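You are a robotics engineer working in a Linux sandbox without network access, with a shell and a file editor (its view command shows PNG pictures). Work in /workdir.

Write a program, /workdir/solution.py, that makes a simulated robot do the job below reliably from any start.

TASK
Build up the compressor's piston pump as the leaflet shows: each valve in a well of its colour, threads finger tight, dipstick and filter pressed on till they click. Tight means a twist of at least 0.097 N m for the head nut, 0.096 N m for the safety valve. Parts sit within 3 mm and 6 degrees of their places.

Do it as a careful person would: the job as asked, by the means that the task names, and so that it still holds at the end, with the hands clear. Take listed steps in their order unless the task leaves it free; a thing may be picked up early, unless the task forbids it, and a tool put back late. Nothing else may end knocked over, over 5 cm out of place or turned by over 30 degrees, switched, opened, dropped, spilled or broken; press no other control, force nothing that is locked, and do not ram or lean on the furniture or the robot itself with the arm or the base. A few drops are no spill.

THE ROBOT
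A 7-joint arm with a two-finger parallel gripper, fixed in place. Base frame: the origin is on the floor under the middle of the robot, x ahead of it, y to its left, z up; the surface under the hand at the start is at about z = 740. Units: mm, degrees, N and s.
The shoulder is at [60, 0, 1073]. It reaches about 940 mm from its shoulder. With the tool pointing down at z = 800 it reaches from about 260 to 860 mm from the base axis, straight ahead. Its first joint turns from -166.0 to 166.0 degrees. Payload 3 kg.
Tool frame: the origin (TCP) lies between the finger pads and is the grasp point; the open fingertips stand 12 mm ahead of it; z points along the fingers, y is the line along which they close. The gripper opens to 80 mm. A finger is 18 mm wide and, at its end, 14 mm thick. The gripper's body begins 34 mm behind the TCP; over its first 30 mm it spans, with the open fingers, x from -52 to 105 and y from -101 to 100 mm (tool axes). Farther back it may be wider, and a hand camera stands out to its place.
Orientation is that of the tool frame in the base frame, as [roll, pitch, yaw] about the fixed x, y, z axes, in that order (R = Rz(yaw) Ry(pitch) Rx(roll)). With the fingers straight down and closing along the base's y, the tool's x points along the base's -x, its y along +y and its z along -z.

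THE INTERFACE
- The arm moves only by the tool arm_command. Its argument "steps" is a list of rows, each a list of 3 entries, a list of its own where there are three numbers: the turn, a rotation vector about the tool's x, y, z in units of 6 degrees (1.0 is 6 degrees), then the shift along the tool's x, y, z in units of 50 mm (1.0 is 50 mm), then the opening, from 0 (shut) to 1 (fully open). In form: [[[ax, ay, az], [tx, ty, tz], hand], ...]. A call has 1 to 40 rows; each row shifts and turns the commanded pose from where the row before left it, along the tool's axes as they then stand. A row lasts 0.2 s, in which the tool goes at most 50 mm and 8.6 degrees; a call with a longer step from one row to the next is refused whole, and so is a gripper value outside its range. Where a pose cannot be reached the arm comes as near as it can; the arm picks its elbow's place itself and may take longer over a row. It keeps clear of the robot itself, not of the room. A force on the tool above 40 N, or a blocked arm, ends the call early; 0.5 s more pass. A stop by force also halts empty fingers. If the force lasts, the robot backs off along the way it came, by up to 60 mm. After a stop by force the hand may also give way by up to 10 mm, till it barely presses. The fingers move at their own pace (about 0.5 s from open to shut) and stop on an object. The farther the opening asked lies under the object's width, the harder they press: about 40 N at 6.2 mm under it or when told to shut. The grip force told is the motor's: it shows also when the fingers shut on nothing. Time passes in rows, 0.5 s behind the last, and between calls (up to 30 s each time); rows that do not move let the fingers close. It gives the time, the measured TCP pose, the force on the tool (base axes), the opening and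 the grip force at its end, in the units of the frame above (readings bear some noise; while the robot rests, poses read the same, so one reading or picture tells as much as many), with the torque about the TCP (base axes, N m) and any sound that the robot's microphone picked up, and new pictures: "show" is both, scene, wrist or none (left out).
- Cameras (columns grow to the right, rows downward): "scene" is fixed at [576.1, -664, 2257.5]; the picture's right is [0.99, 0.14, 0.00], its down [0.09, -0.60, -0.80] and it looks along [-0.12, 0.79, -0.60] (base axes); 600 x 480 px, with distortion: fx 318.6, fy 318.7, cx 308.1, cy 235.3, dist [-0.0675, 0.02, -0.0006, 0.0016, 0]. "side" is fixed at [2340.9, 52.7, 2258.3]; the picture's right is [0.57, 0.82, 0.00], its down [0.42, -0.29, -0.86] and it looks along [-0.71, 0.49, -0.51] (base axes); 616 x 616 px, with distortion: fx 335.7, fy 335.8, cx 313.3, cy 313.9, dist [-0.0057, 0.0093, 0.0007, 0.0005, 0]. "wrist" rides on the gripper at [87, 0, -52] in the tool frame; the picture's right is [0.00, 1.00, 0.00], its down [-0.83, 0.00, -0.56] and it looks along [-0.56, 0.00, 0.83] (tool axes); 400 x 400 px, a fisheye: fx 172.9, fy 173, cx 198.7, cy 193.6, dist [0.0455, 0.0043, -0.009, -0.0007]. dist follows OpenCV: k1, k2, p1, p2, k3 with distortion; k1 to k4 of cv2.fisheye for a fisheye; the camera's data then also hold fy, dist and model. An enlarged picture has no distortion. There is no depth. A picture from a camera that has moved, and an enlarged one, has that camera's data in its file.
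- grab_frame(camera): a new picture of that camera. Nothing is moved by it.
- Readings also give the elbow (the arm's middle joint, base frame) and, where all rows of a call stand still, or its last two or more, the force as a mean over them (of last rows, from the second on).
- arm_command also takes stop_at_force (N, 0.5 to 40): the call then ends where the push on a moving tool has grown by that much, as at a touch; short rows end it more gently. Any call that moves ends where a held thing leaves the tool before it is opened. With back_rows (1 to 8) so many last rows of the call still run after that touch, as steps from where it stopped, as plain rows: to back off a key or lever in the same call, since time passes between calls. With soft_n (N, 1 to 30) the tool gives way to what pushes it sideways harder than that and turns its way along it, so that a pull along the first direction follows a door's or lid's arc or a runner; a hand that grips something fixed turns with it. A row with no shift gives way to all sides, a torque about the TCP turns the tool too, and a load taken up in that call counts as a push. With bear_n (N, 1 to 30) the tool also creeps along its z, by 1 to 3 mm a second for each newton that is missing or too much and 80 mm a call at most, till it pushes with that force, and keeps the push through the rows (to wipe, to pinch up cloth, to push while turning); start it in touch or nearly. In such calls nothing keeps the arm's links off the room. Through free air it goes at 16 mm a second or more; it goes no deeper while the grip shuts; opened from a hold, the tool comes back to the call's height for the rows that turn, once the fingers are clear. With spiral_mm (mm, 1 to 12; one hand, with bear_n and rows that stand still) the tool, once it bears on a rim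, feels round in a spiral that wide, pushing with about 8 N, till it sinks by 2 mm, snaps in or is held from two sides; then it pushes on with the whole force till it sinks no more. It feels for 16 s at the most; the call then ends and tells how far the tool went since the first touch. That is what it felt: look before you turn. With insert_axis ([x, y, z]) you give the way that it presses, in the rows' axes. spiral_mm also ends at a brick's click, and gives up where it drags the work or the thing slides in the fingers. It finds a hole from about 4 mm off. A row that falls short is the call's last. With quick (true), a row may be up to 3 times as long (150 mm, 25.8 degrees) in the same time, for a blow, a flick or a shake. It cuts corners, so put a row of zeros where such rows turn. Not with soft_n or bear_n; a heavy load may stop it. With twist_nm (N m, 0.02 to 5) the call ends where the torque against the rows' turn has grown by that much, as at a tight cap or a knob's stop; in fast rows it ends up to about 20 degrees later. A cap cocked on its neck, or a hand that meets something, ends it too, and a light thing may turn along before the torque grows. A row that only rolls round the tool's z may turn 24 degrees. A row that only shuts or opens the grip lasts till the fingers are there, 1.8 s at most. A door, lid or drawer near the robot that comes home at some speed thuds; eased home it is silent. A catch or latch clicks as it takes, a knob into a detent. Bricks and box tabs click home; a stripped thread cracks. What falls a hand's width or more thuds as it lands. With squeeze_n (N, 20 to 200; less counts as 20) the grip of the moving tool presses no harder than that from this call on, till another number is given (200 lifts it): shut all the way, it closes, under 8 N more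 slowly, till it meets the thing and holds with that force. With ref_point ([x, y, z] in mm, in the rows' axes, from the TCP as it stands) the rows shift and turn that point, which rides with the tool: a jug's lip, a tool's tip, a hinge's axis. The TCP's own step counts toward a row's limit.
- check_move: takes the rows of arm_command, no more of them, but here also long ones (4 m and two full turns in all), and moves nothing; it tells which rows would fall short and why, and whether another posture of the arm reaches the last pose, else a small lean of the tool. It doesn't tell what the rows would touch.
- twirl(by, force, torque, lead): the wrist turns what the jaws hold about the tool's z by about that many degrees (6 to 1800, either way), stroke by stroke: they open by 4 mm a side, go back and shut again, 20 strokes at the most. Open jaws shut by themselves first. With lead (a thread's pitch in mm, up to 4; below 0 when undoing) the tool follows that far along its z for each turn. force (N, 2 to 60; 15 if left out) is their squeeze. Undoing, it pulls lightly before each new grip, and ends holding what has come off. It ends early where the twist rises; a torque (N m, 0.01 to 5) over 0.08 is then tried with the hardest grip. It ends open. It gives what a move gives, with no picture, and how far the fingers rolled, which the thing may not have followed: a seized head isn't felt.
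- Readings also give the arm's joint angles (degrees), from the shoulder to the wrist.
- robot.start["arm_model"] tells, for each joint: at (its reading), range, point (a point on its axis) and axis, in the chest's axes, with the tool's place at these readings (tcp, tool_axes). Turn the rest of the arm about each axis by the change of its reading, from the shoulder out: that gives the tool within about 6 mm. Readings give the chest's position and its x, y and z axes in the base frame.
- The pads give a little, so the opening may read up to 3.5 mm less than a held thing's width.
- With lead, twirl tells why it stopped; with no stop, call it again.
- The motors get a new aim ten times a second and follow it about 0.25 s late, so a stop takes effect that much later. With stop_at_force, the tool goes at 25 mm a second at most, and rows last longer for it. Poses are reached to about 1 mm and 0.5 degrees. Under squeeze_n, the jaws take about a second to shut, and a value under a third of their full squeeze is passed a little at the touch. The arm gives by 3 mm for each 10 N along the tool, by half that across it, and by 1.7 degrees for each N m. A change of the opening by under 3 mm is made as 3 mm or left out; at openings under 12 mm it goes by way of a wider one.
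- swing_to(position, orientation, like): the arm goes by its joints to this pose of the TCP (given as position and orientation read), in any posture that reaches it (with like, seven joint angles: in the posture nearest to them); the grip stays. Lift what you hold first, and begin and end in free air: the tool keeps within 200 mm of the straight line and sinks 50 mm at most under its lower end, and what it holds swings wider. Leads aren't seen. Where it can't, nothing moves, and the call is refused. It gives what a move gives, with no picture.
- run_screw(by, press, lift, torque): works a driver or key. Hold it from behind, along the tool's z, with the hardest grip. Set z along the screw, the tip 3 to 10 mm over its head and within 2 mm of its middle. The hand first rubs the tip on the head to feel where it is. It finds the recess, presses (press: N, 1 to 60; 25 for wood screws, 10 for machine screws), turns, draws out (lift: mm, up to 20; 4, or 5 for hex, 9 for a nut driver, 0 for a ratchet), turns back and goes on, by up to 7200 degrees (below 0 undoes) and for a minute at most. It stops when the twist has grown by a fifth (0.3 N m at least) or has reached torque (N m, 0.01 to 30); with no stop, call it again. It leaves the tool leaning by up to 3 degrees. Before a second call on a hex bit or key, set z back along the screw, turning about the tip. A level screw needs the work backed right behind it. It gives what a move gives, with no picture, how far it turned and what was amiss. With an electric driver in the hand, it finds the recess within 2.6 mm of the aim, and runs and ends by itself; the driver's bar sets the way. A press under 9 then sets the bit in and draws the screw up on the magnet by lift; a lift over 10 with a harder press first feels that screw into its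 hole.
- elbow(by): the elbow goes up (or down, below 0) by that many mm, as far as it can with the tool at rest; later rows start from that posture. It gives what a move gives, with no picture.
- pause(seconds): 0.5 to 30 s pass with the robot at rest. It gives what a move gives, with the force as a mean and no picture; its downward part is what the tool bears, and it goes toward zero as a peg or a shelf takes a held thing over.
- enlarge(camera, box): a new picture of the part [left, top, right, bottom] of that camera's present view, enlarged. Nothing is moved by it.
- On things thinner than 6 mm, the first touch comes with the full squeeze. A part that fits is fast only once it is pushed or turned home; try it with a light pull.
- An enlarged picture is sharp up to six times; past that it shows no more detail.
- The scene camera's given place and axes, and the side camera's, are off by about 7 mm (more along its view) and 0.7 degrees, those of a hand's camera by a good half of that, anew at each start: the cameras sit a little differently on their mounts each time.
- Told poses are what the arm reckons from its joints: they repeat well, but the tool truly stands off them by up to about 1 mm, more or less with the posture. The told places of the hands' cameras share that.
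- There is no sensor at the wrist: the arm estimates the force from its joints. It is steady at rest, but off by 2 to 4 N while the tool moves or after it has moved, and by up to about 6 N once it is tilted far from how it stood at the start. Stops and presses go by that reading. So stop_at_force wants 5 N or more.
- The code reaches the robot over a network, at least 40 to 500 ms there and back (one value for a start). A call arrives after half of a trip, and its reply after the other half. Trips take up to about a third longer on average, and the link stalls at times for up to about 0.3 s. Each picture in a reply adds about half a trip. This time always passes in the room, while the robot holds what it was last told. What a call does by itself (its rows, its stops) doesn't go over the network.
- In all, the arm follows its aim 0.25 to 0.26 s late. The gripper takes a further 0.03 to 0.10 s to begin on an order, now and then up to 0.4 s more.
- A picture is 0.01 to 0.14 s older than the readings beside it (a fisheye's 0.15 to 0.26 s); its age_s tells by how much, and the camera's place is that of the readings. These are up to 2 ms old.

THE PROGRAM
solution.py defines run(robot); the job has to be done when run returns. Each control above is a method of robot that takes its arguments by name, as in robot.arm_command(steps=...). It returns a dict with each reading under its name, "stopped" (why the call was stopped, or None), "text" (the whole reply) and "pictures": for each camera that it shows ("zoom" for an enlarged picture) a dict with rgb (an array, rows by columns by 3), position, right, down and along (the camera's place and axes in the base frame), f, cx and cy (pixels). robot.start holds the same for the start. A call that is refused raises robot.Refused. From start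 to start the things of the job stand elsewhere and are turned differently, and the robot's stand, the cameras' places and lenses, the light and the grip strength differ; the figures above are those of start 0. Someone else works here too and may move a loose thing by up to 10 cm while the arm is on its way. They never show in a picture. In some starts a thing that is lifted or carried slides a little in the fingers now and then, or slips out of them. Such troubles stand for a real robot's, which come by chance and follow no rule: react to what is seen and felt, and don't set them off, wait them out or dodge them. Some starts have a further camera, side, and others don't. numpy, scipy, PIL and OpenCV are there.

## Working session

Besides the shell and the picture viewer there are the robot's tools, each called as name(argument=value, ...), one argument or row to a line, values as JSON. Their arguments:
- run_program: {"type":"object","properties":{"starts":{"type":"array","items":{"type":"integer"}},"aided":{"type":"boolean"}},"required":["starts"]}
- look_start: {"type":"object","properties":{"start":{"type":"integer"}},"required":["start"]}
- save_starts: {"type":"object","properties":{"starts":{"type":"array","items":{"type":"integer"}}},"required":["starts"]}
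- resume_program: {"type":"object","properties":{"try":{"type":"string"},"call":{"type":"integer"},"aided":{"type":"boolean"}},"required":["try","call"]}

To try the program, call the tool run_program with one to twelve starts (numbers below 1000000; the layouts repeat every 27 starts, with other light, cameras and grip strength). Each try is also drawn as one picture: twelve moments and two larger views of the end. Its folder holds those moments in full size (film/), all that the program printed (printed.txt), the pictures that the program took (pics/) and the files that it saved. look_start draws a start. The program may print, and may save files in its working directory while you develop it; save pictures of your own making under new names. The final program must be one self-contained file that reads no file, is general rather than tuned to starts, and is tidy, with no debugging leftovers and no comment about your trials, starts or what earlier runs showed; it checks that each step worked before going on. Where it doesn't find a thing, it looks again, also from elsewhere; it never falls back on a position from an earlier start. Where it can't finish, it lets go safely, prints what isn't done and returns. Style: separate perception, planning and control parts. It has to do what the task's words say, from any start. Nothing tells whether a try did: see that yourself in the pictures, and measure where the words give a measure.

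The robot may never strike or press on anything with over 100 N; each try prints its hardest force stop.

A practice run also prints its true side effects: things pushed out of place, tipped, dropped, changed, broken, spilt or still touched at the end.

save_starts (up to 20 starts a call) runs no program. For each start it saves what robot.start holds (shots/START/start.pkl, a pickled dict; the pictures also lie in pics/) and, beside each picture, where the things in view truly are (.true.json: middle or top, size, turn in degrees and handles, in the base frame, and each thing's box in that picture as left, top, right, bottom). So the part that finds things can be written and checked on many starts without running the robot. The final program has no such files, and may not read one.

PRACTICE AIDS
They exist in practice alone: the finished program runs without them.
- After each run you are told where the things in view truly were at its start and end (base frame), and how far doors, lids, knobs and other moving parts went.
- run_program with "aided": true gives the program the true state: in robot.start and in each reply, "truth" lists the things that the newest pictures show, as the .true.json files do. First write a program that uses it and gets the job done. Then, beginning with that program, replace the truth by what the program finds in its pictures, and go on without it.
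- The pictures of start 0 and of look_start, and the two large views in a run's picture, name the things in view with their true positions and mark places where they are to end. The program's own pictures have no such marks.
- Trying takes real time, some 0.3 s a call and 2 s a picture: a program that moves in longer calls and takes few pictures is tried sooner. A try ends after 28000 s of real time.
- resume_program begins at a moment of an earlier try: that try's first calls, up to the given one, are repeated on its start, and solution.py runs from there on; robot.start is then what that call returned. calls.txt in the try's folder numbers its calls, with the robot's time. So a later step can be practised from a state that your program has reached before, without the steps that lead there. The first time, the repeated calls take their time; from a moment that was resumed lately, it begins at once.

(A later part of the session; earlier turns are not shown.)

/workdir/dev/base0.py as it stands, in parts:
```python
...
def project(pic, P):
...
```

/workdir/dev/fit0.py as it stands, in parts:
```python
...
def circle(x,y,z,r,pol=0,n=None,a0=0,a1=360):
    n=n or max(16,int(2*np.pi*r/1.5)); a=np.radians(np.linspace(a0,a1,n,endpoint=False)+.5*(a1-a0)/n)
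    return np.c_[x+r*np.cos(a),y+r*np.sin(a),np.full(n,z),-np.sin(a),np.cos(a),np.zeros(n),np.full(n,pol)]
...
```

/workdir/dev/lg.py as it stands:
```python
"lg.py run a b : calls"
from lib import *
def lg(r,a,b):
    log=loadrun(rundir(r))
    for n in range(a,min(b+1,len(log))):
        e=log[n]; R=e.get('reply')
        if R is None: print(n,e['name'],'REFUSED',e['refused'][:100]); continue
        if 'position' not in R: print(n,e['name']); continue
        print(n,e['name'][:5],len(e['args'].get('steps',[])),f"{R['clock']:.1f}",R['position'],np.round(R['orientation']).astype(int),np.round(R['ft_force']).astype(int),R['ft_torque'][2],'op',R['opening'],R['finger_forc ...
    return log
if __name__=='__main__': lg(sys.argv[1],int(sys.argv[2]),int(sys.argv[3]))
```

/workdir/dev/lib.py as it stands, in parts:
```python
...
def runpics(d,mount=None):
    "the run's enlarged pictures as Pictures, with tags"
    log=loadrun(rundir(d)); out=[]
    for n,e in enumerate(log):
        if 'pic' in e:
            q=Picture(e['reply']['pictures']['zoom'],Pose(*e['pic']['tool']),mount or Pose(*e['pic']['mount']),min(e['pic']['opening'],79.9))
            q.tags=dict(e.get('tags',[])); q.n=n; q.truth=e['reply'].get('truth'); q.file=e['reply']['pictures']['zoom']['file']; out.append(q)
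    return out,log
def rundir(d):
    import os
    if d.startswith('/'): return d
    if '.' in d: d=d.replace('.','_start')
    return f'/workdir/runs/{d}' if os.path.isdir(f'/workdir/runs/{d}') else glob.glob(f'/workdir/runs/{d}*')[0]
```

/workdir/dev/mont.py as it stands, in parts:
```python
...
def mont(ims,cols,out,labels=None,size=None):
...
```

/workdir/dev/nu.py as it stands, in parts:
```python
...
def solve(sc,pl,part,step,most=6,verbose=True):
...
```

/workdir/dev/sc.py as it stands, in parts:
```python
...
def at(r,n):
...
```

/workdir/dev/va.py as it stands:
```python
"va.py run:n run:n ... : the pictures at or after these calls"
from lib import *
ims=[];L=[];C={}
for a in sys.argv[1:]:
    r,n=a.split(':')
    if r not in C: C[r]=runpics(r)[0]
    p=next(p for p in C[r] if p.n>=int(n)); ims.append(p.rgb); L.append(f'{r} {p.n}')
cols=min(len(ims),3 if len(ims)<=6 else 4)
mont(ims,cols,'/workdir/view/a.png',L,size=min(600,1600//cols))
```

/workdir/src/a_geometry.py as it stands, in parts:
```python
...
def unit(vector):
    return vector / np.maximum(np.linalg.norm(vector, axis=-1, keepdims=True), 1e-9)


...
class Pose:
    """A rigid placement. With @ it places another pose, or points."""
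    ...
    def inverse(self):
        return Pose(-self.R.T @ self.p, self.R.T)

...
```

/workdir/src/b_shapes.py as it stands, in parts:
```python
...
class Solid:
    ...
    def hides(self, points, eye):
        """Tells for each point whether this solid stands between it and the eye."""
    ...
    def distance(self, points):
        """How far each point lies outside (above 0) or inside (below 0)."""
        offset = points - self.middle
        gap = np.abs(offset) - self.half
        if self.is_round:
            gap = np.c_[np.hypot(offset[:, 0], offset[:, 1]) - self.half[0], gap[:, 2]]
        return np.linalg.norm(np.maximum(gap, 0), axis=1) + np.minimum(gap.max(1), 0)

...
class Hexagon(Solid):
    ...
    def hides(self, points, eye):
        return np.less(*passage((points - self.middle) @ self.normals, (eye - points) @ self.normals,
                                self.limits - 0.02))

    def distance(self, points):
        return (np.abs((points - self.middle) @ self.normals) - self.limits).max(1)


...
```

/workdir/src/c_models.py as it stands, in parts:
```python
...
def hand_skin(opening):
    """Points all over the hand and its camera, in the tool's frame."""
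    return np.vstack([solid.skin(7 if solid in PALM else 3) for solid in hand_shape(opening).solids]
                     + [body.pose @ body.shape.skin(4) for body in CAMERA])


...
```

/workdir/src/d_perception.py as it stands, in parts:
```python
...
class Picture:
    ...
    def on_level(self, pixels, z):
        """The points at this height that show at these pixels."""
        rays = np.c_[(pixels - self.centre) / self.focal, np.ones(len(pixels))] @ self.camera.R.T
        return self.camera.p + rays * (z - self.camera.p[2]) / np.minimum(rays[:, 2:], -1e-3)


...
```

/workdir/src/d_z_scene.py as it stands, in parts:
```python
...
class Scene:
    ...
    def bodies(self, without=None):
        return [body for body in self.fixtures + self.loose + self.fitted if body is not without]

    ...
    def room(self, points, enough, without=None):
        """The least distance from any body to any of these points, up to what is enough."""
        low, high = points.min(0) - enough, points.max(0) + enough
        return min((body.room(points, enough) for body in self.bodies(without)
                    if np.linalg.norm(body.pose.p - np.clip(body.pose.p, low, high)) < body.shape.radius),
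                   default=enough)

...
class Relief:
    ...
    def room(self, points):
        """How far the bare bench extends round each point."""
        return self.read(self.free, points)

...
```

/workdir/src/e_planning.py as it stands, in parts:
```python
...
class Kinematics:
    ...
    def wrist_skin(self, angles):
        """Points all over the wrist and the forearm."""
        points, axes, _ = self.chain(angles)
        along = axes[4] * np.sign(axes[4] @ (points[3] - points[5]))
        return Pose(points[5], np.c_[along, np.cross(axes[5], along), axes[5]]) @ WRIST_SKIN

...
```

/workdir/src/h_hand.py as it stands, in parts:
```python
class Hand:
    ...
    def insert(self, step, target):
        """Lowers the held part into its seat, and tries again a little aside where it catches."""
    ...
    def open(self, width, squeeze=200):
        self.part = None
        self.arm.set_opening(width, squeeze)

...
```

```bash
cd /workdir; python dev/lg.py 045.46 453 458 | cut -c1-260; cd dev; python va.py 045.31:905 045.31:916 045.46:451 045.46:455 045.46:447 045.31:902
```

```text
453 arm_c 5 806.0 [504.0, 261.9, 1036.0] [180   0 -60] [ 0  0 -1] -0.07 op 79.4 0.1  
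454 swing 0 807.7 [502.6, 260.0, 1035.0] [ 180   30 -121] [-1  1 -3] 0.02 op 79.4 0.0  
455 arm_c 8 809.9 [503.6, 258.9, 817.2] [ 180   30 -120] [ 1  0 -3] -0.03 op 30.1 0.0  
456 enlarge
457 arm_c 15 811.7 [503.9, 259.1, 812.1] [-180   31 -120] [ 1 -1 -2] 0.01 op 29.7 0.1  stopped in row 5: the force on the tool changed by
458 arm_c 8 813.9 [505.2, 259.1, 1034.6] [ 180   30 -120] [ 2  0 -2] 0.02 op 30.1 0.0  
```

View /workdir/view/a.png

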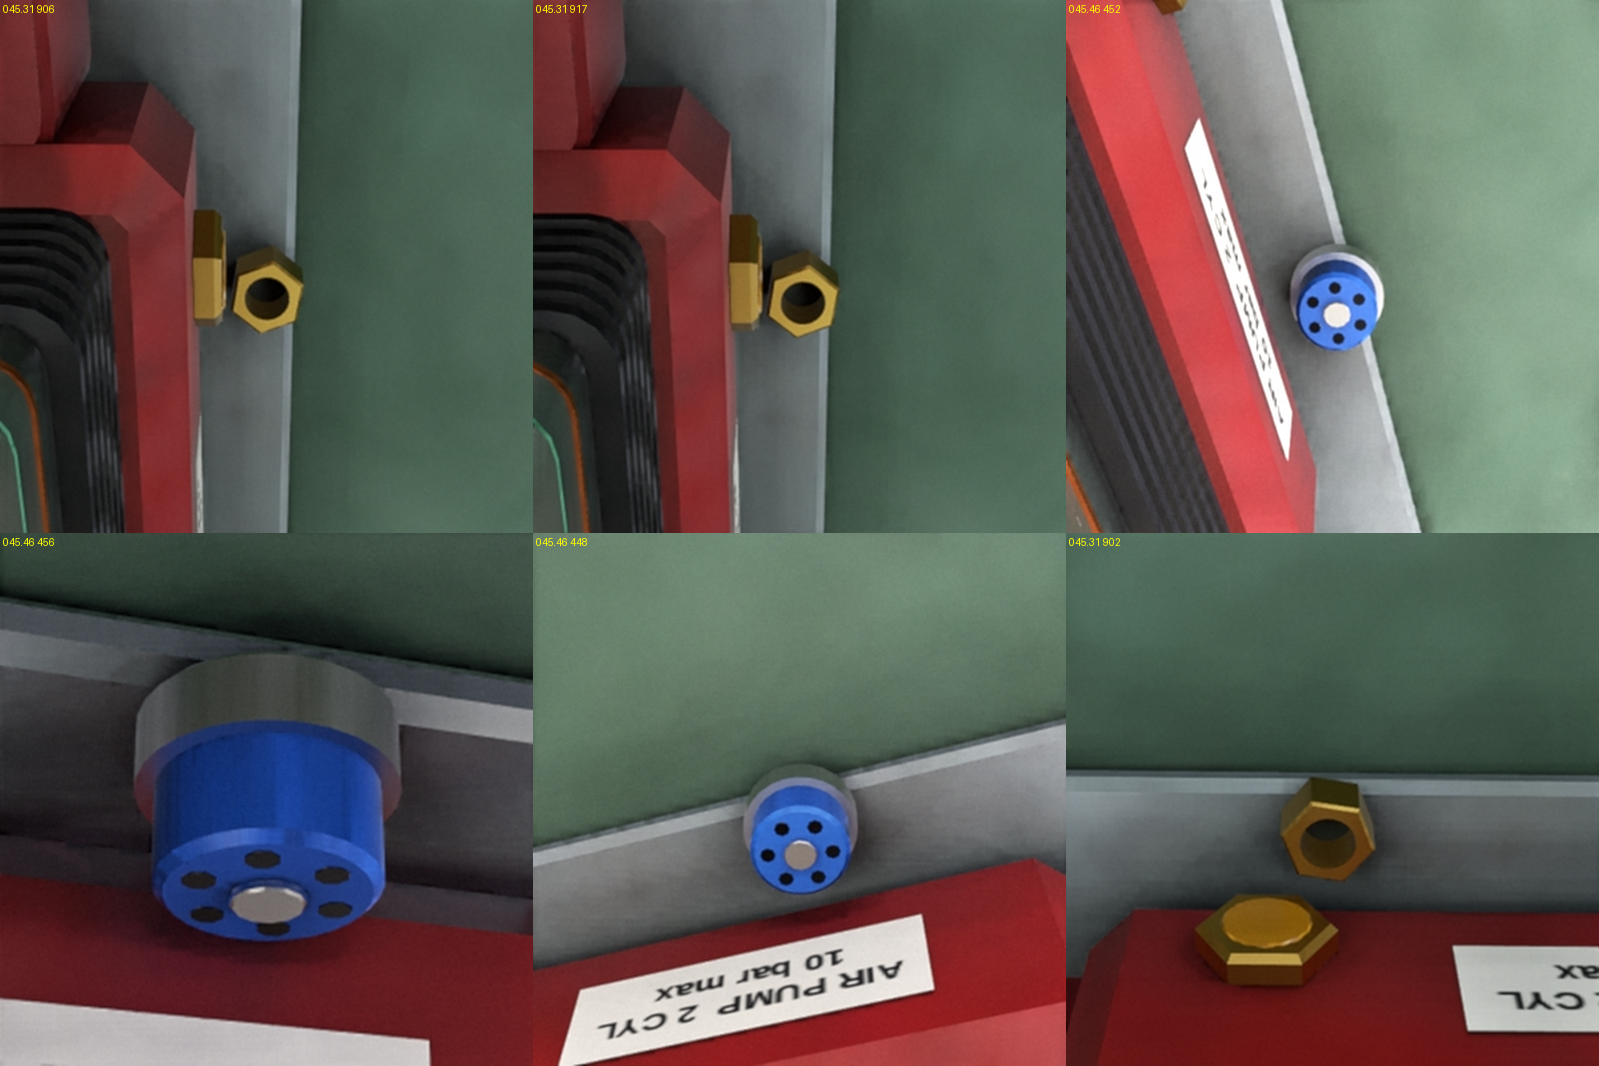

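```bash
cd /workdir/dev; python - <<'E'
from sc import *
log=pickle.load(open(rundir('045.46')+'/log.pkl','rb'))
print(log[457]['reply']['text'][:900])
sc,pl,steps=at('045.46',452); r=log[457]['reply']
tool=Pose(r['position'],Rotation.from_euler('xyz',r['orientation'],degrees=True).as_matrix())
skin=hand_skin(30); P=sc.pump.pose.inverse()
for b in sc.bodies():
    d=b.distance(tool@skin)
    if d.min()<15: print([n for n,v in globals().items() if v is b.shape][:1],d.min().round(1),skin[d.argmin()],(P@(tool@skin[d.argmin()])).round())
w=pl.kinematics.wrist_skin(np.array(r['joint angles'])); print(r['joint angles'],sc.room(w,100),w[:,2].min())
for n in (454,455,457): print(log[n]['reply']['ft_force'],log[n]['reply']['ft_torque'],log[n]['reply']['joint angles'])
E
```

```text
clock: 811.7
position: [503.9, 259.1, 812.1]
orientation: [-179.9, 30.6, -119.9]
ft_force: [0.7, -0.9, -2.3]
ft_torque: [0.24, -0.08, 0.01]
opening: 29.7
finger_force: 0.1
joint angles: [33.3, 22.4, 1.1, 133.1, 106.0, 12.8, -129.2]
elbow: [224.0, 109.0, 1333.8]
joints allow a turn about the tool's z of: [320.0, -80.0]
chest position: [-0.2, 0.1, 1073.0]
chest axes: [[1.0, 0.0, 0.0], [0.0, 1.0, 0.0], [0.0, 0.0, 1.0]]
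stopped in row 5: the force on the tool changed by as much as was asked; the commanded pose now lies on the row's line, as far along as the tool got
['PUMP'] 2.7 [ -9. -29.  12.] [ -2. -40. -45.]
['COPPER_GASKET'] 11.9 [ -17. -101.  -37.] [ 72. -38.   1.]
['VALVE_PLATE'] 11.9 [ -17. -101.  -37.] [ 72. -38.   1.]
[33.3, 22.4, 1.1, 133.1, 106.0, 12.8, -129.2] 100 954.4559862869587
[-0.7, 0.7, -2.7] [0.07, -0.17, 0.02] [30.6, -11.3, -0.5, 145.1, 38.3, 24.1, -61.6]
[0.8, 0.4, -2.6] [0.02, 0.01, -0.03] [33.0, 21.5, 1.4, 133.8, 103.2, 12.8, -126.4]
[0.7, -0.9, -2.3] [0.24, -0.08, 0.01] [33.3, 22.4, 1.1, 133.1, 106.0, 12.8, -129.2]
```

```bash
cd /workdir/dev; sed -n 1,60p lib.py | cut -c1-220; cat ../src/b_shapes.py
```

```text
"offline helpers: the program's code plus old logs as Pictures"
import sys,glob,pickle
sys.path.insert(0,'/workdir/dev')
import tools
from tools import loadrun,mont,R_of
import numpy as np
np.set_printoptions(precision=2,suppress=True,linewidth=200)
tag=lambda *a,**k:None
for f in sorted(glob.glob('/workdir/src/*.py')): exec(compile(open(f).read(),f,'exec'))
_th=np.arctan2(.5626,.8267)
NOM=Pose([86.45,0,-52.7],np.array([[0,1,0],[-np.cos(_th),0,-np.sin(_th)],[-np.sin(_th),0,np.cos(_th)]]).T)
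def told(p):
    R=np.array([p['right'],p['down'],p['along']]).T; u,_,v=np.linalg.svd(R); return Pose(p['position'],u@v)
def old(p,mount=NOM,opening=None,nom=NOM):
    q=Picture(p,told(p)@nom.inverse(),mount,p.get('opening',80) if opening is None else opening); q.tag=p.get('tag'); return q
def show(pic,bodies=(),k=2,others=(),col=(255,0,255)):
    im=cv2.resize(pic.rgb,None,fx=k,fy=k,interpolation=cv2.INTER_CUBIC)
    for b in bodies:
        s=Sight(pic,b,[o for o in list(bodies)+list(others) if o is not b])
        for u,v in pic.project(b.pose@s.edges[:,:3]):
            cv2.circle(im,(int(round((u+.5)*k-.5)),int(round((v+.5)*k-.5))),1,col,-1)
    return im
def rect(pic,pose,w,h,res):
    xs=(np.arange(int(w/res))+.5)*res-w/2; ys=h/2-(np.arange(int(h/res))+.5)*res
    a,b=np.meshgrid(xs,ys); uv=pic.project(pose@np.stack([a,b,0*a],-1)).astype(np.float32)
    return cv2.remap(pic.rgb,uv[...,0],uv[...,1],cv2.INTER_CUBIC)
def fitshape(build,x0,pose,pics,spread=(9,9,0,0,0,0),others=(),fixed=(),reaches=(1.5,1,.7,.5,.5,.4),sag=.4):
    "build(**params)->Shape; fits params, pose and a small shift of each picture"
    names=[k for k in x0 if k not in fixed]; x={k:v+(0 if k in fixed else .00137*(i+1)**1.3) for i,(k,v) in enumerate(x0.items())}; free=np.flatnonzero(spread)
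    sags=np.zeros((len(pics),3)); nf=len(free); nn=len(names)
    for reach in reaches:
        sh=build(**x); J=[];E=[]
        for n,p in enumerate(pics):
            ps=pose.shifted(sags[n])
            eye=ps.inverse()@p.camera.p; all_=sh.edges_from(eye); mask=p.shows(ps@all_[:,:3],[Body(sh,ps),*others])
            S=Sight(p,Body(sh,ps),others); pl=p.camera.inverse()@ps
            if len(S.edges)<5: continue
            S.search(pl,reach); e=S.errors(pl); cols=np.zeros((len(e),nf+nn+sags.size))
            for c,i in enumerate(free): cols[:,c]=(S.errors(pl.nudged(np.eye(6)[i]*1e-3))-e)/1e-3
            for i in range(3): cols[:,nf+nn+3*n+i]=(S.errors(p.camera.inverse()@ps.shifted(np.eye(3)[i]*1e-3))-e)/1e-3
            for c,k in enumerate(names):
                for h in(1e-5,-1e-5):
                    ed=build(**{**x,k:x[k]+h}).edges_from(eye)
                    if len(ed)==len(mask): break
                S.edges=ed[mask]; cols[:,nf+c]=(S.errors(pl)-e)/h
            J.append(cols); E.append(e)
        J=np.vstack(J);E=np.concatenate(E); d=np.zeros(J.shape[1])
        pr=np.r_[np.full(nf+nn,.5),np.full(sags.size,9/sag**2)]; cur=np.r_[np.zeros(nf+nn),sags.ravel()]
        for _ in range(8):
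            w=1/(1+((E+J@d)/max(.6,reach))**2); H=(J.T*w)@J+np.diag(pr); d=-np.linalg.solve(H,(J.T*w)@E+pr*cur)
        st=np.zeros(6); st[free]=d[:nf]; pose=pose.nudged(st); sags+=d[nf+nn:].reshape(-1,3)
        for k,v in zip(names,d[nf:]): x[k]+=v
    sd=np.sqrt(np.diag(np.linalg.inv(H)))[nf:]
    print('pose',pose.p,round(pose.yaw,2),'med',round(float(np.median(abs(E))),2),'sag',abs(sags).max(0),'\n   ',' '.join(f'{k}={x[k]:.2f}({s:.2f})' for k,s in zip(names,sd)))
    return build(**x),[pose.shifted(s) for s in sags]
def runpics(d,mount=None):
    "the run's enlarged pictures as Pictures, with tags"
    log=loadrun(rundir(d)); out=[]
    for n,e in enumerate(log):
        if 'pic' in e:


# ======================================================================================
# Shapes: the room that things take and the edges that they show
# ======================================================================================

BRIGHT, DARK, EITHER = 1, -1, 0  # how the inside of an edge looks against its outside


def passage(start, ray, limits):
    """At which share of their length rays enter and leave the room between each limit and its negative."""
    ray = np.where(np.abs(ray) < 1e-9, 1e-9, ray)
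    one, other = (-limits - start) / ray, (limits - start) / ray
    return np.maximum(np.minimum(one, other).max(1), 0), np.minimum(np.maximum(one, other).min(1), 1)


class Solid:
    """A box, or the upright cylinder that fills it."""

    def __init__(self, low, high, is_round=False):
        low, high = np.minimum(low, high).astype(float), np.maximum(low, high).astype(float)
        self.middle, self.half, self.is_round = (low + high) / 2, (high - low) / 2, is_round

    def hides(self, points, eye):
        """Tells for each point whether this solid stands between it and the eye."""
        half = np.maximum(self.half - 0.35, 0.05)
        start, ray = points - self.middle, eye - points
        enter, leave = passage(start, ray, half)
        if self.is_round:
            square = (ray[:, :2] ** 2).sum(1) + 1e-12
            nearest = -(ray[:, :2] * start[:, :2]).sum(1) / square
            miss = ((start[:, :2] + nearest[:, None] * ray[:, :2]) ** 2).sum(1)
            chord = np.sqrt(np.maximum(half[0] ** 2 - miss, 0) / square)
            enter, leave = np.maximum(enter, nearest - chord), np.minimum(leave, nearest + chord)
        return enter < leave

    def distance(self, points):
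        """How far each point lies outside (above 0) or inside (below 0)."""
        offset = points - self.middle
        gap = np.abs(offset) - self.half
        if self.is_round:
            gap = np.c_[np.hypot(offset[:, 0], offset[:, 1]) - self.half[0], gap[:, 2]]
        return np.linalg.norm(np.maximum(gap, 0), axis=1) + np.minimum(gap.max(1), 0)

    def skin(self, spacing):
        """Points all over the surface."""
        counts = np.maximum(np.ceil(2 * self.half / spacing), 1).astype(int) + 1
        points = np.stack(np.meshgrid(*[np.linspace(-1, 1, n) for n in counts]), -1).reshape(-1, 3)
        points = points[np.abs(points).max(1) == 1]
        if self.is_round:
            points[:, :2] = unit(points[:, :2]) * np.abs(points[:, :2]).max(1, keepdims=True)
        return self.middle + points * self.half


class Hexagon(Solid):
    """An upright hexagonal prism with bevelled ends."""

    def __init__(self, width, bottom, top, bevel):
        super().__init__((-width / 2, -width / 2, bottom), (width / 2, width / 2, top), is_round=True)
        flats = np.array([heading(angle) for angle in range(30, 360, 60)])
        self.normals = unit(np.vstack([Z, flats[:3], flats + Z])).T
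        self.limits = np.repeat([self.half[2], width / 2, (width / 2 + self.half[2] - bevel) / 2 ** 0.5], [1, 3, 6])
        self.edges = np.vstack([hexagon(width - 2 * bevel, bottom), hexagon(width, bottom + bevel),
                                hexagon(width - 2 * bevel, top), hexagon(width, top - bevel),
                                ridges(width, bottom + 1, top - 1)])

    def hides(self, points, eye):
        return np.less(*passage((points - self.middle) @ self.normals, (eye - points) @ self.normals,
                                self.limits - 0.02))

    def distance(self, points):
        return (np.abs((points - self.middle) @ self.normals) - self.limits).max(1)


def block(length, width, bottom, top, x=0.0, y=0.0):
    return Solid((x - length / 2, y - width / 2, bottom), (x + length / 2, y + width / 2, top))


def post(radius, bottom, top, x=0.0, y=0.0):
    return Solid((x - radius, y - radius, bottom), (x + radius, y + radius, top), is_round=True)


def segment(start, end, look=EITHER, spacing=2.0):
    """Samples of a straight edge: rows of point, direction and look. Its inside is to the left."""
    start, end = np.array(start, float), np.array(end, float)
    count = max(3, int(np.linalg.norm(end - start) / spacing))
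    along = (np.arange(count)[:, None] + 0.5) / count
    return np.c_[start + along * (end - start), np.tile([*unit(end - start), look], (count, 1))]


def ring(radius, z, look=EITHER, x=0.0, y=0.0):
    """Samples of a level circle."""
    angles = np.linspace(0, 2 * np.pi, int(16 + 2.5 * radius), endpoint=False)
    cos, sin, one = np.cos(angles), np.sin(angles), np.ones_like(angles)
    return np.c_[x + radius * cos, y + radius * sin, z * one, -sin, cos, 0 * one, look * one]


def polygon(corners, z, look=EITHER, cut=0.0, spacing=2.0):
    """Samples of a level polygon's sides, less a cut at each corner."""
    corners = np.c_[corners, np.full(len(corners), z)]
    return np.vstack([segment(a + cut * unit(b - a), b - cut * unit(b - a), look, spacing)
                      for a, b in zip(corners, np.roll(corners, -1, 0))])


def rectangle(length, width, z, look=EITHER, cut=0.5, x=0.0, y=0.0):
    corners = np.array([(1, 1), (-1, 1), (-1, -1), (1, -1)]) * (length / 2, width / 2) + (x, y)
    return polygon(corners, z, look, cut, spacing=2.5)


def hexagon(across_flats, z, look=EITHER):
    corners = [heading(a)[:2] * across_flats / np.sqrt(3) for a in range(0, 360, 60)]
    return polygon(corners, z, look, cut=0.6, spacing=0.8)


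def ridges(across_flats, bottom, top):
    """Samples of the six upright edges of a hexagon."""
    corners = [heading(angle) * across_flats / np.sqrt(3) for angle in range(0, 360, 60)]
    return np.vstack([segment(c + bottom * Z, c + top * Z, spacing=1.5) for c in corners])


class Shape:
    """Solids, the edges on them, and the posts among them whose flanks show as edges too."""

    def __init__(self, solids, edges=(), flanks=()):
        self.solids, self.flanks = list(solids), list(flanks)
        self.edges = np.vstack([np.zeros((0, 7)), *edges])
        self.low = np.min([solid.middle - solid.half for solid in self.solids], axis=0)
        self.high = np.max([solid.middle + solid.half for solid in self.solids], axis=0)
        self.radius = np.linalg.norm(np.maximum(-self.low, self.high))

    def edges_from(self, eye):
        edges = [self.edges]
        for flank in self.flanks:
            toward = (eye - flank.middle) * (1, 1, 0)
            angle = np.degrees(np.arccos(min(1.0, flank.half[0] / np.linalg.norm(toward))))
            for side in (1, -1):
                middle = flank.middle + flank.half[0] * heading(bearing(toward) + side * angle)
                reach = side * (flank.half[2] - 0.5) * Z
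                edges.append(segment(middle - reach, middle + reach, spacing=1.0))
        return np.vstack(edges)

    def skin(self, spacing):
        return np.vstack([solid.skin(spacing) for solid in self.solids])


@dataclass(eq=False)
class Body:
    """A shape at a place."""
    shape: Shape
    pose: Pose

    def hides(self, points, eye):
        local = self.pose.inverse()
        points, eye = local @ points, local @ eye
        return np.any([solid.hides(points, eye) for solid in self.shape.solids], axis=0)

    def distance(self, points):
        points = self.pose.inverse() @ points
        return np.min([solid.distance(points) for solid in self.shape.solids], axis=0)

    def room(self, points, enough):
        """The least distance to any of these points, counted no farther than is enough."""
        local = self.pose.inverse() @ points
        near = np.all((local > self.shape.low - enough) & (local < self.shape.high + enough), axis=1)
        return min(enough, self.distance(points[near]).min()) if near.any() else enough

    def corners(self):
        return self.pose @ self.shape.skin(np.inf)

    @property
    def middle(self):
        return self.pose @ ((self.shape.low + self.shape.high) / 2)

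    @property
    def bottom(self):
        """The height of the lowest point."""
        up = self.pose.R[2]
        return self.pose.p[2] + min(
            up @ solid.middle - abs(up[2]) * solid.half[2]
            - np.linalg.norm(up[:2] * solid.half[:2], 2 if solid.is_round else 1)
            for solid in self.shape.solids)
```

```bash
cd /workdir/dev; cat > wire.py <<'E'
from sc import *
def wire(pic,body,k=1):
    im=pic.rgb.copy()
    for s in body.shape.solids:
        if s.is_round: continue
        C=[s.middle+s.half*np.array(c) for c in itertools.product((-1,1),repeat=3)]
        for i,j in itertools.combinations(range(8),2):
            if bin(i^j).count('1')==1:
                P=body.pose@np.linspace(C[i],C[j],120); P=P[~body.hides(P,pic.camera.p)]
                if len(P):
                    for u,v in pic.project(P): cv2.circle(im,(int(u),int(v)),0,(0,255,255),-1)
    return im
if __name__=='__main__':
    ims=[]
    for a in sys.argv[1:]:
        r,n=a.split(':'); sc,_,_=at(r,int(n)); p=next(p for p in runpics(r)[0] if p.n>=int(n)); ims.append(wire(p,sc.pump))
    mont(ims,min(3,len(ims)),'/workdir/view/a.png',sys.argv[1:],size=533 if len(ims)>2 else 760)
E
python wire.py 045.31:905 045.46:451 045.46:447 045.46:455 045.31:902 045.46:404
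```

```text
(no output)
```

View /workdir/view/a.png

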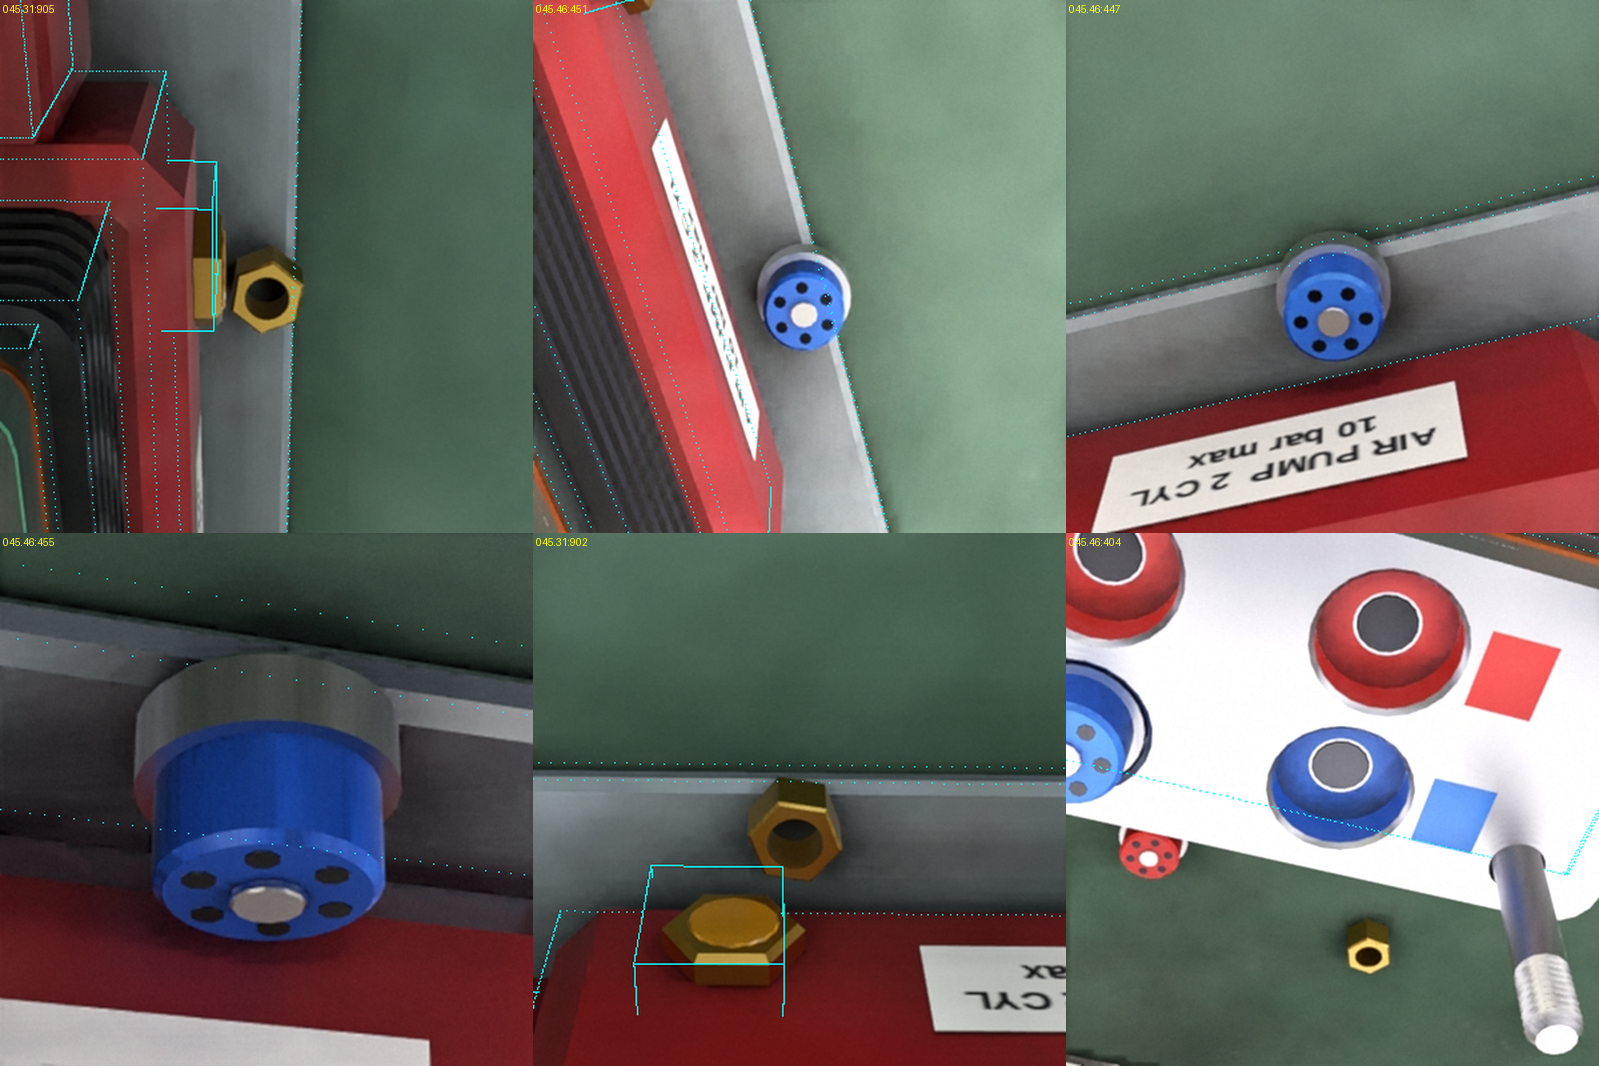

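```bash
cd /workdir/dev; python - <<'E'
from sc import *
def tri(r,obs):
    sc,_,_=at(r,obs[0][0]); pics=runpics(r)[0]; A=np.zeros((3,3));b=np.zeros(3)
    for n,u,v in obs:
        p=next(p for p in pics if p.n>=n); k=p.rgb.shape[0]/533; q=p.on_level(np.array([[u*k,v*k]]),700.)[0]; d=unit(q-p.camera.p); M=np.eye(3)-np.outer(d,d); A+=M; b+=M@p.camera.p
    print((sc.pump.pose.inverse()@np.linalg.solve(A,b)).round(1))
tri('045.46',[(451,226,412),(447,389,382)]); tri('045.46',[(451,133,120),(447,46,457)]); tri('045.46',[(451,222,460),(447,401,457)])
# plug's top corners
tri('045.31',[(905,221,264),(902,702-533,985-533-14)]);tri('045.31',[(905,194,264),(902,702-533,985-533)]); tri('045.31',[(905,194,322),(902,768-533,985-533)])
E
python wire.py 045.46:20 045.46:12 2>&1 | tail -1; python - <<'E'
import sys; sys.path.insert(0,'/workdir/dev')
from wire import *
sc,_,_=at('045.46',452); P=runpics('045.46')[0]
c=[p for p in P if p.n<60 and p.n>10]; print([(p.n,round(np.linalg.norm(p.camera.p-sc.pump.pose.p))) for p in c])
c=[p for p in c if np.linalg.norm(p.camera.p-sc.pump.pose.p)<300][-4:]
mont([wire(p,sc.pump) for p in c],2,'/workdir/view/a.png',[str(p.n) for p in c],size=760)
E
```

```text
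[-46.  -43.8 -85.5]
[ 15.7 -43.9 -85.2]
[-45.8 -43.8 -63.7]
[ 49.6 -48.1 -73.5]
[ 49.3 -43.6 -75.7]
[ 39.2 -43.7 -75.3]
IndexError: list index out of range
[(13, 231), (16, 231), (19, 231), (21, 491), (22, 491), (23, 491), (24, 491), (25, 491), (26, 491), (27, 491), (28, 491), (29, 491), (30, 491), (31, 491), (32, 491), (33, 491), (34, 491), (36, 496), (37, 496), (38, 496), (39, 496), (40, 496), (42, 342), (43, 342), (44, 342), (45, 342), (46, 342), (47, 342), (49, 339), (50, 339), (51, 339), (52, 339), (53, 339), (54, 339), (56, 337), (57, 337), (58, 337), (59, 337)]
```

View /workdir/view/a.png

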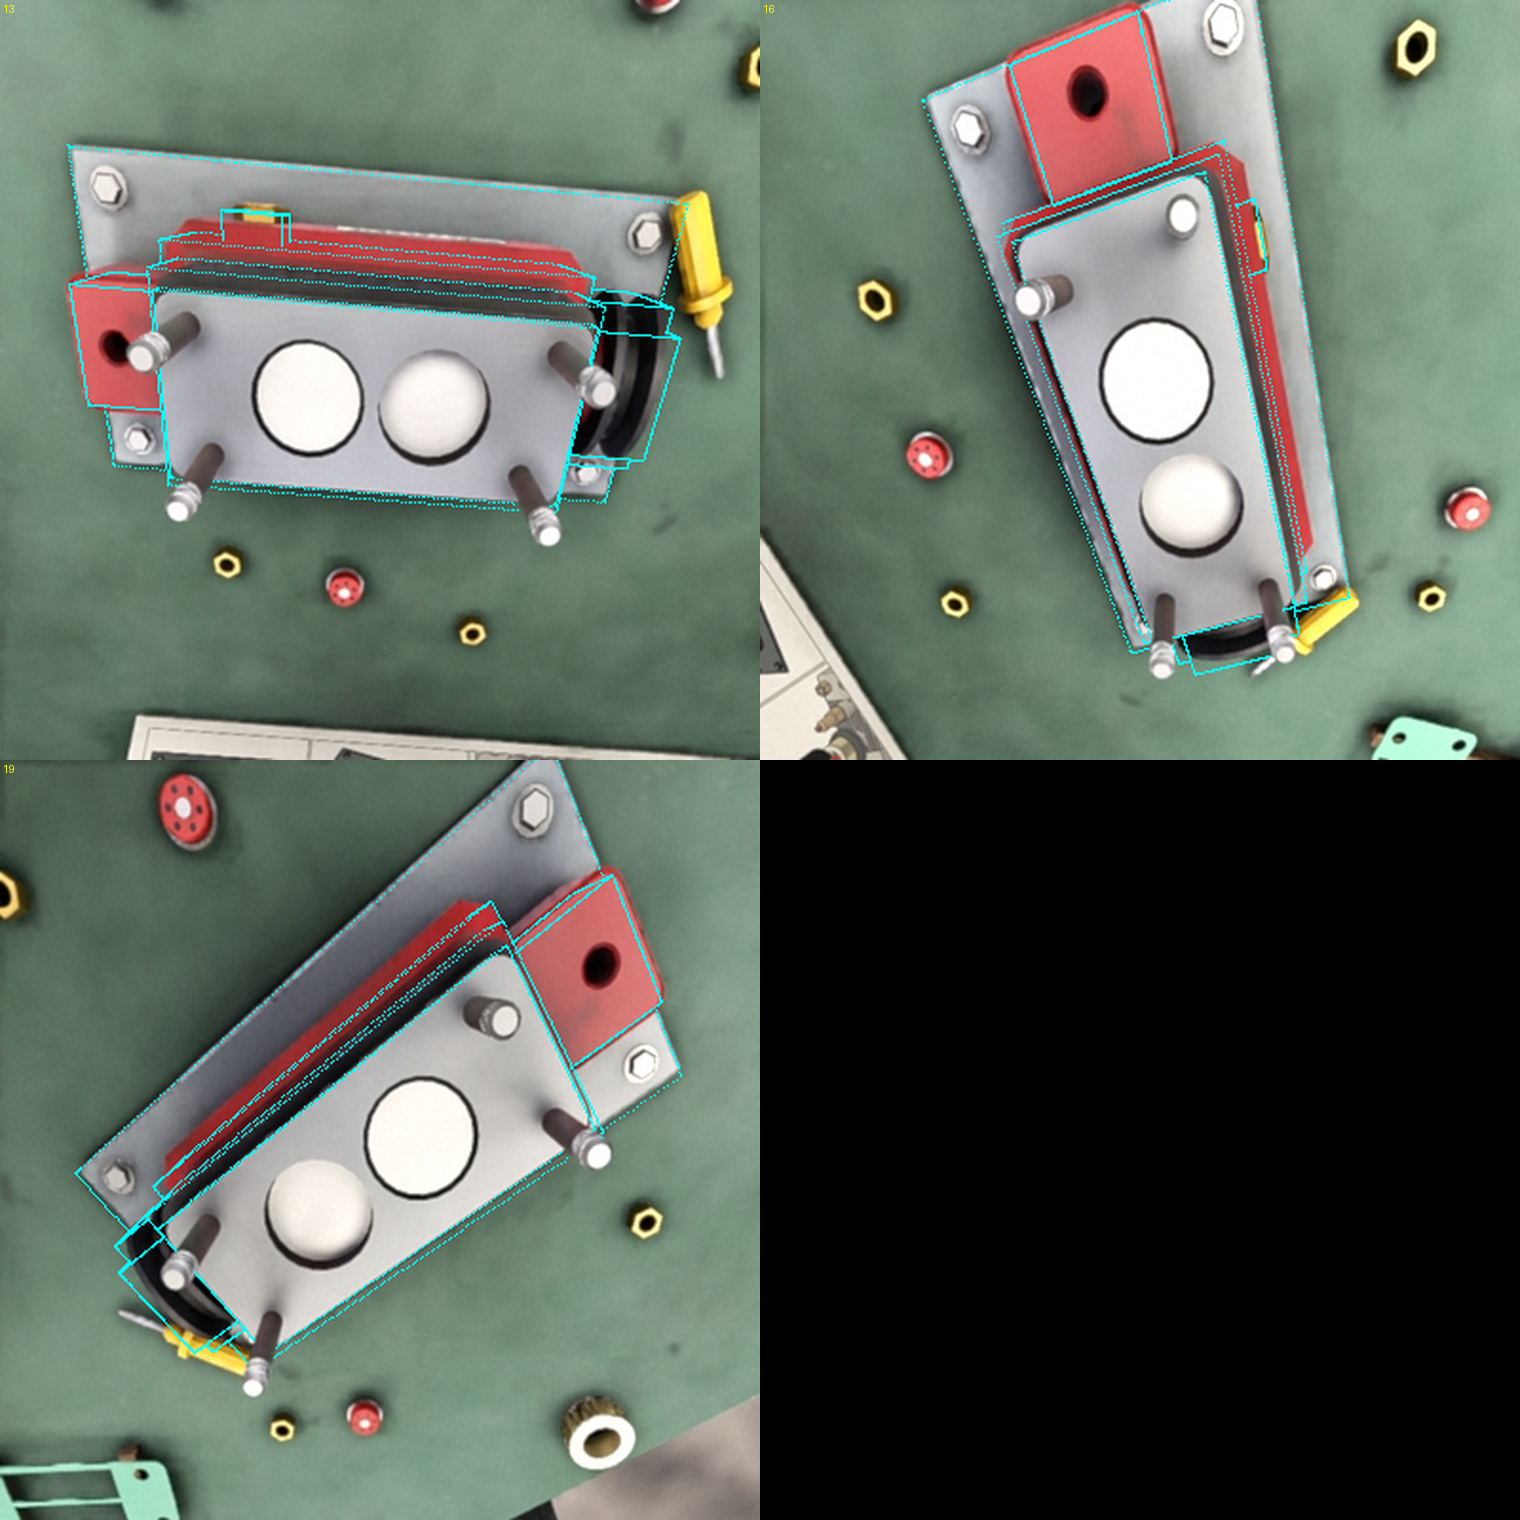

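```bash
cd /workdir; F='INJECT\|NUDGE\|stray\|!!\|dragged\|set down\|lost at\|MOVE\|direct'; grep "$F" runs/045_start32/diag.txt | tail -42 | cut -c1-150 | awk '!/stray/ || /0\.[4-9][0-9] \[/' ; echo; grep "$F" runs/045_start39/diag.txt | tail -32 | cut -c1-150 | awk '!/stray/ || /0\.[3-9][0-9] \[/'; echo;  grep "$F" runs/045_start45/diag.txt | tail -42 | cut -c1-150 | awk '!/stray/ || /0\.[3-9][0-9] \[/'
```

```text
[346 653s]     set down [515. 100. 755.] tilt 124
[346 653s]    lost at [520.  98. 751.] pump frame [  98. -163. -101.]
[359 677s]   stray red valve 0.55 [514.7 104.9 750.4] tilt 103 ('true', [515.0, 105.0, 750.0], 101)
[359 677s] RED VALVE MOVE r 462 lean 84 [0. 0. 8.] w 19 roll 0 skew 0 rake 0 floor 1.5 cpu 1
[372 708s]     set down [517. 100. 746.] tilt 32
[372 708s]    lost at [520.  98. 752.] pump frame [  98. -163. -100.]
[386 735s]   stray red valve 0.70 [512.2 101.3 748.8] tilt 1 ('true', [512.0, 102.0, 747.0], 0)
[386 735s] RED VALVE direct r 463 lean 0 [ 0.   0.  19.5] w 17 roll 0 skew 0 rake 0 floor 1.5 cpu 0
[409 772s] HEAD GASKET direct r 506 lean 0 [0. 0. 7.] w 56 roll 0 skew 0 rake 0 floor -6.0 cpu 0
[428 813s] CYLINDER HEAD direct r 728 lean 0 [ 0.  0. 25.] w 56 roll 0 skew 0 rake 0 floor 1.5 cpu 0
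[447 851s] HEAD NUT direct r 528 lean 0 [ 0.   0.  13.5] w 13 roll 0 skew 0 rake 0 floor 1.5 cpu 0
[456 874s] INJECT head nut row 23 height 193
[456 874s]    !! carry Lost('injected')
[457 876s]    lost at [542. 180. 933.] pump frame [ 56. -89.  81.]
[469 899s]   stray head nut 0.64 [517.7 156.1 745.9] tilt 1 ('true', [518.0, 157.0, 745.0], 0)
[469 899s] HEAD NUT direct r 600 lean 0 [ 0.   0.  13.5] w 13 roll 0 skew 0 rake 0 floor 1.5 cpu 0
[495 948s]    !! screw OutOfReach('a move was refused: row 1 steps farther than a row can; nothing moved')
[505 967s]    !! fit Trouble('a move was refused: row 1 steps farther than a row can; nothing moved')
[535 1061s] HEAD NUT direct r 484 lean 0 [ 0.   0.  13.5] w 13 roll 0 skew 0 rake 0 floor 1.5 cpu 0
[544 1082s] INJECT head nut row 13 height 208
[544 1082s]    !! carry Lost('injected')
[545 1084s]    lost at [531. 250. 948.] pump frame [ -2. -48.  96.]
[579 1149s]   stray head nut 0.59 [461.  160.7 747.3] tilt 90 ('true', [461.0, 161.0, 746.0], 90)
[579 1149s] HEAD NUT direct r 466 lean 0 [ 0.   0.  13.5] w 13 roll 0 skew 0 rake 0 floor 1.5 cpu 0
[628 1281s] HEAD NUT direct r 441 lean 0 [ 0.   0.  13.5] w 13 roll 0 skew 0 rake 0 floor 1.5 cpu 0
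[637 1304s] INJECT head nut row 19 height 191
[637 1304s]    !! carry Lost('injected')
[638 1306s]    lost at [506. 305. 931.] pump frame [-59. -26.  79.]
[746 1502s] HEAD NUT MOVE r 427 lean 78 [0. 0. 6.] w 13 roll 0 skew -30 rake 0 floor 1.5 cpu 0
[758 1531s]     set down [527.  74. 747.] tilt 29
[758 1531s]    lost at [524.  74. 751.] pump frame [ 118. -177. -101.]
[771 1552s]   stray head nut 0.50 [528.   73.3 745.2] tilt 0 ('true', [528.0, 74.0, 745.0], 0)
[858 1722s] HEAD NUT direct r 474 lean 0 [ 0.   0.  13.5] w 13 roll 0 skew 0 rake 0 floor 1.5 cpu 0
[967 1950s]    !! fit Unfinished('no head nut was found')

[532 984s]   stray blue valve 0.35 [309.7 608.4 738.5] tilt 8 ('true', [229.0, 396.0, 747.0], 0)
[548 1025s]   stray blue valve 0.41 [310.8 607.4 738.9] tilt 4 ('true', [229.0, 396.0, 747.0], 0)
[563 1056s]   stray blue valve 0.43 [337.8 367.  751.1] tilt 103 ('true', [338.0, 366.0, 750.0], 101)
[614 1180s]   stray blue valve 0.39 [310.  611.3 739.5] tilt 174 ('true', [229.0, 396.0, 747.0], 0)
[639 1233s]   stray blue valve 0.33 [307.1 609.7 740.3] tilt 87 ('true', [229.0, 396.0, 747.0], 0)
[707 1385s]   stray blue valve 0.46 [337.8 366.8 751.3] tilt 102 ('true', [338.0, 366.0, 750.0], 101)
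[707 1385s] BLUE VALVE MOVE r 467 lean 84 [0. 0. 8.] w 19 roll 0 skew 0 rake 14 floor 1.5 cpu 1
[720 1421s]     set down [619. 211. 747.] tilt 34
[720 1421s]    lost at [615. 213. 753.] pump frame [ 385.  -14. -100.]
[736 1448s]   stray blue valve 0.69 [623.  209.2 749.1] tilt 1 ('true', [623.0, 209.0, 747.0], 0)
[736 1448s]    !! run Unfinished('too many calls')

[777 1827s]   stray red valve 0.35 [380.2 538.4 737.1] tilt 101 ('true', [419.0, 447.0, 864.0], 0)
[785 1851s]   stray red valve 0.30 [379.1 537.9 739. ] tilt 163 ('true', [419.0, 447.0, 864.0], 0)
[823 1958s]   stray red valve 0.36 [391.3 406.3 746.6] tilt 89 ('true', [305.0, 321.0, 747.0], 0)
[849 2021s]   stray red valve 0.32 [307.7 467.5 739.7] tilt 168 ('true', [305.0, 321.0, 747.0], 0)
[864 2056s]   stray red valve 0.39 [482.8 414.5 747.5] tilt 0 ('true', [448.0, 419.0, 864.0], 0)
[889 2120s]   stray red valve 0.47 [379.9 539.3 738.6] tilt 167 ('true', [419.0, 447.0, 864.0], 0)
[889 2120s] RED VALVE direct r 403 lean 0 [ 0.   0.  19.5] w 17 roll 0 skew 0 rake 0 floor 1.5 cpu 1
[941 2213s]    !! insert Trouble('it does not go into its seat')
[946 2230s]     set down [309. 649. 741.] tilt 1
[946 2230s] RED VALVE direct r 695 lean 0 [ 0.   0.  19.5] w 17 roll 0 skew 0 rake 0 floor 1.5 cpu 0
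[998 2317s]    !! insert Trouble('it does not go into its seat')
[1003 2335s]     set down [309. 649. 741.] tilt 1
[1003 2335s]    !! run Unfinished('too many calls')
```

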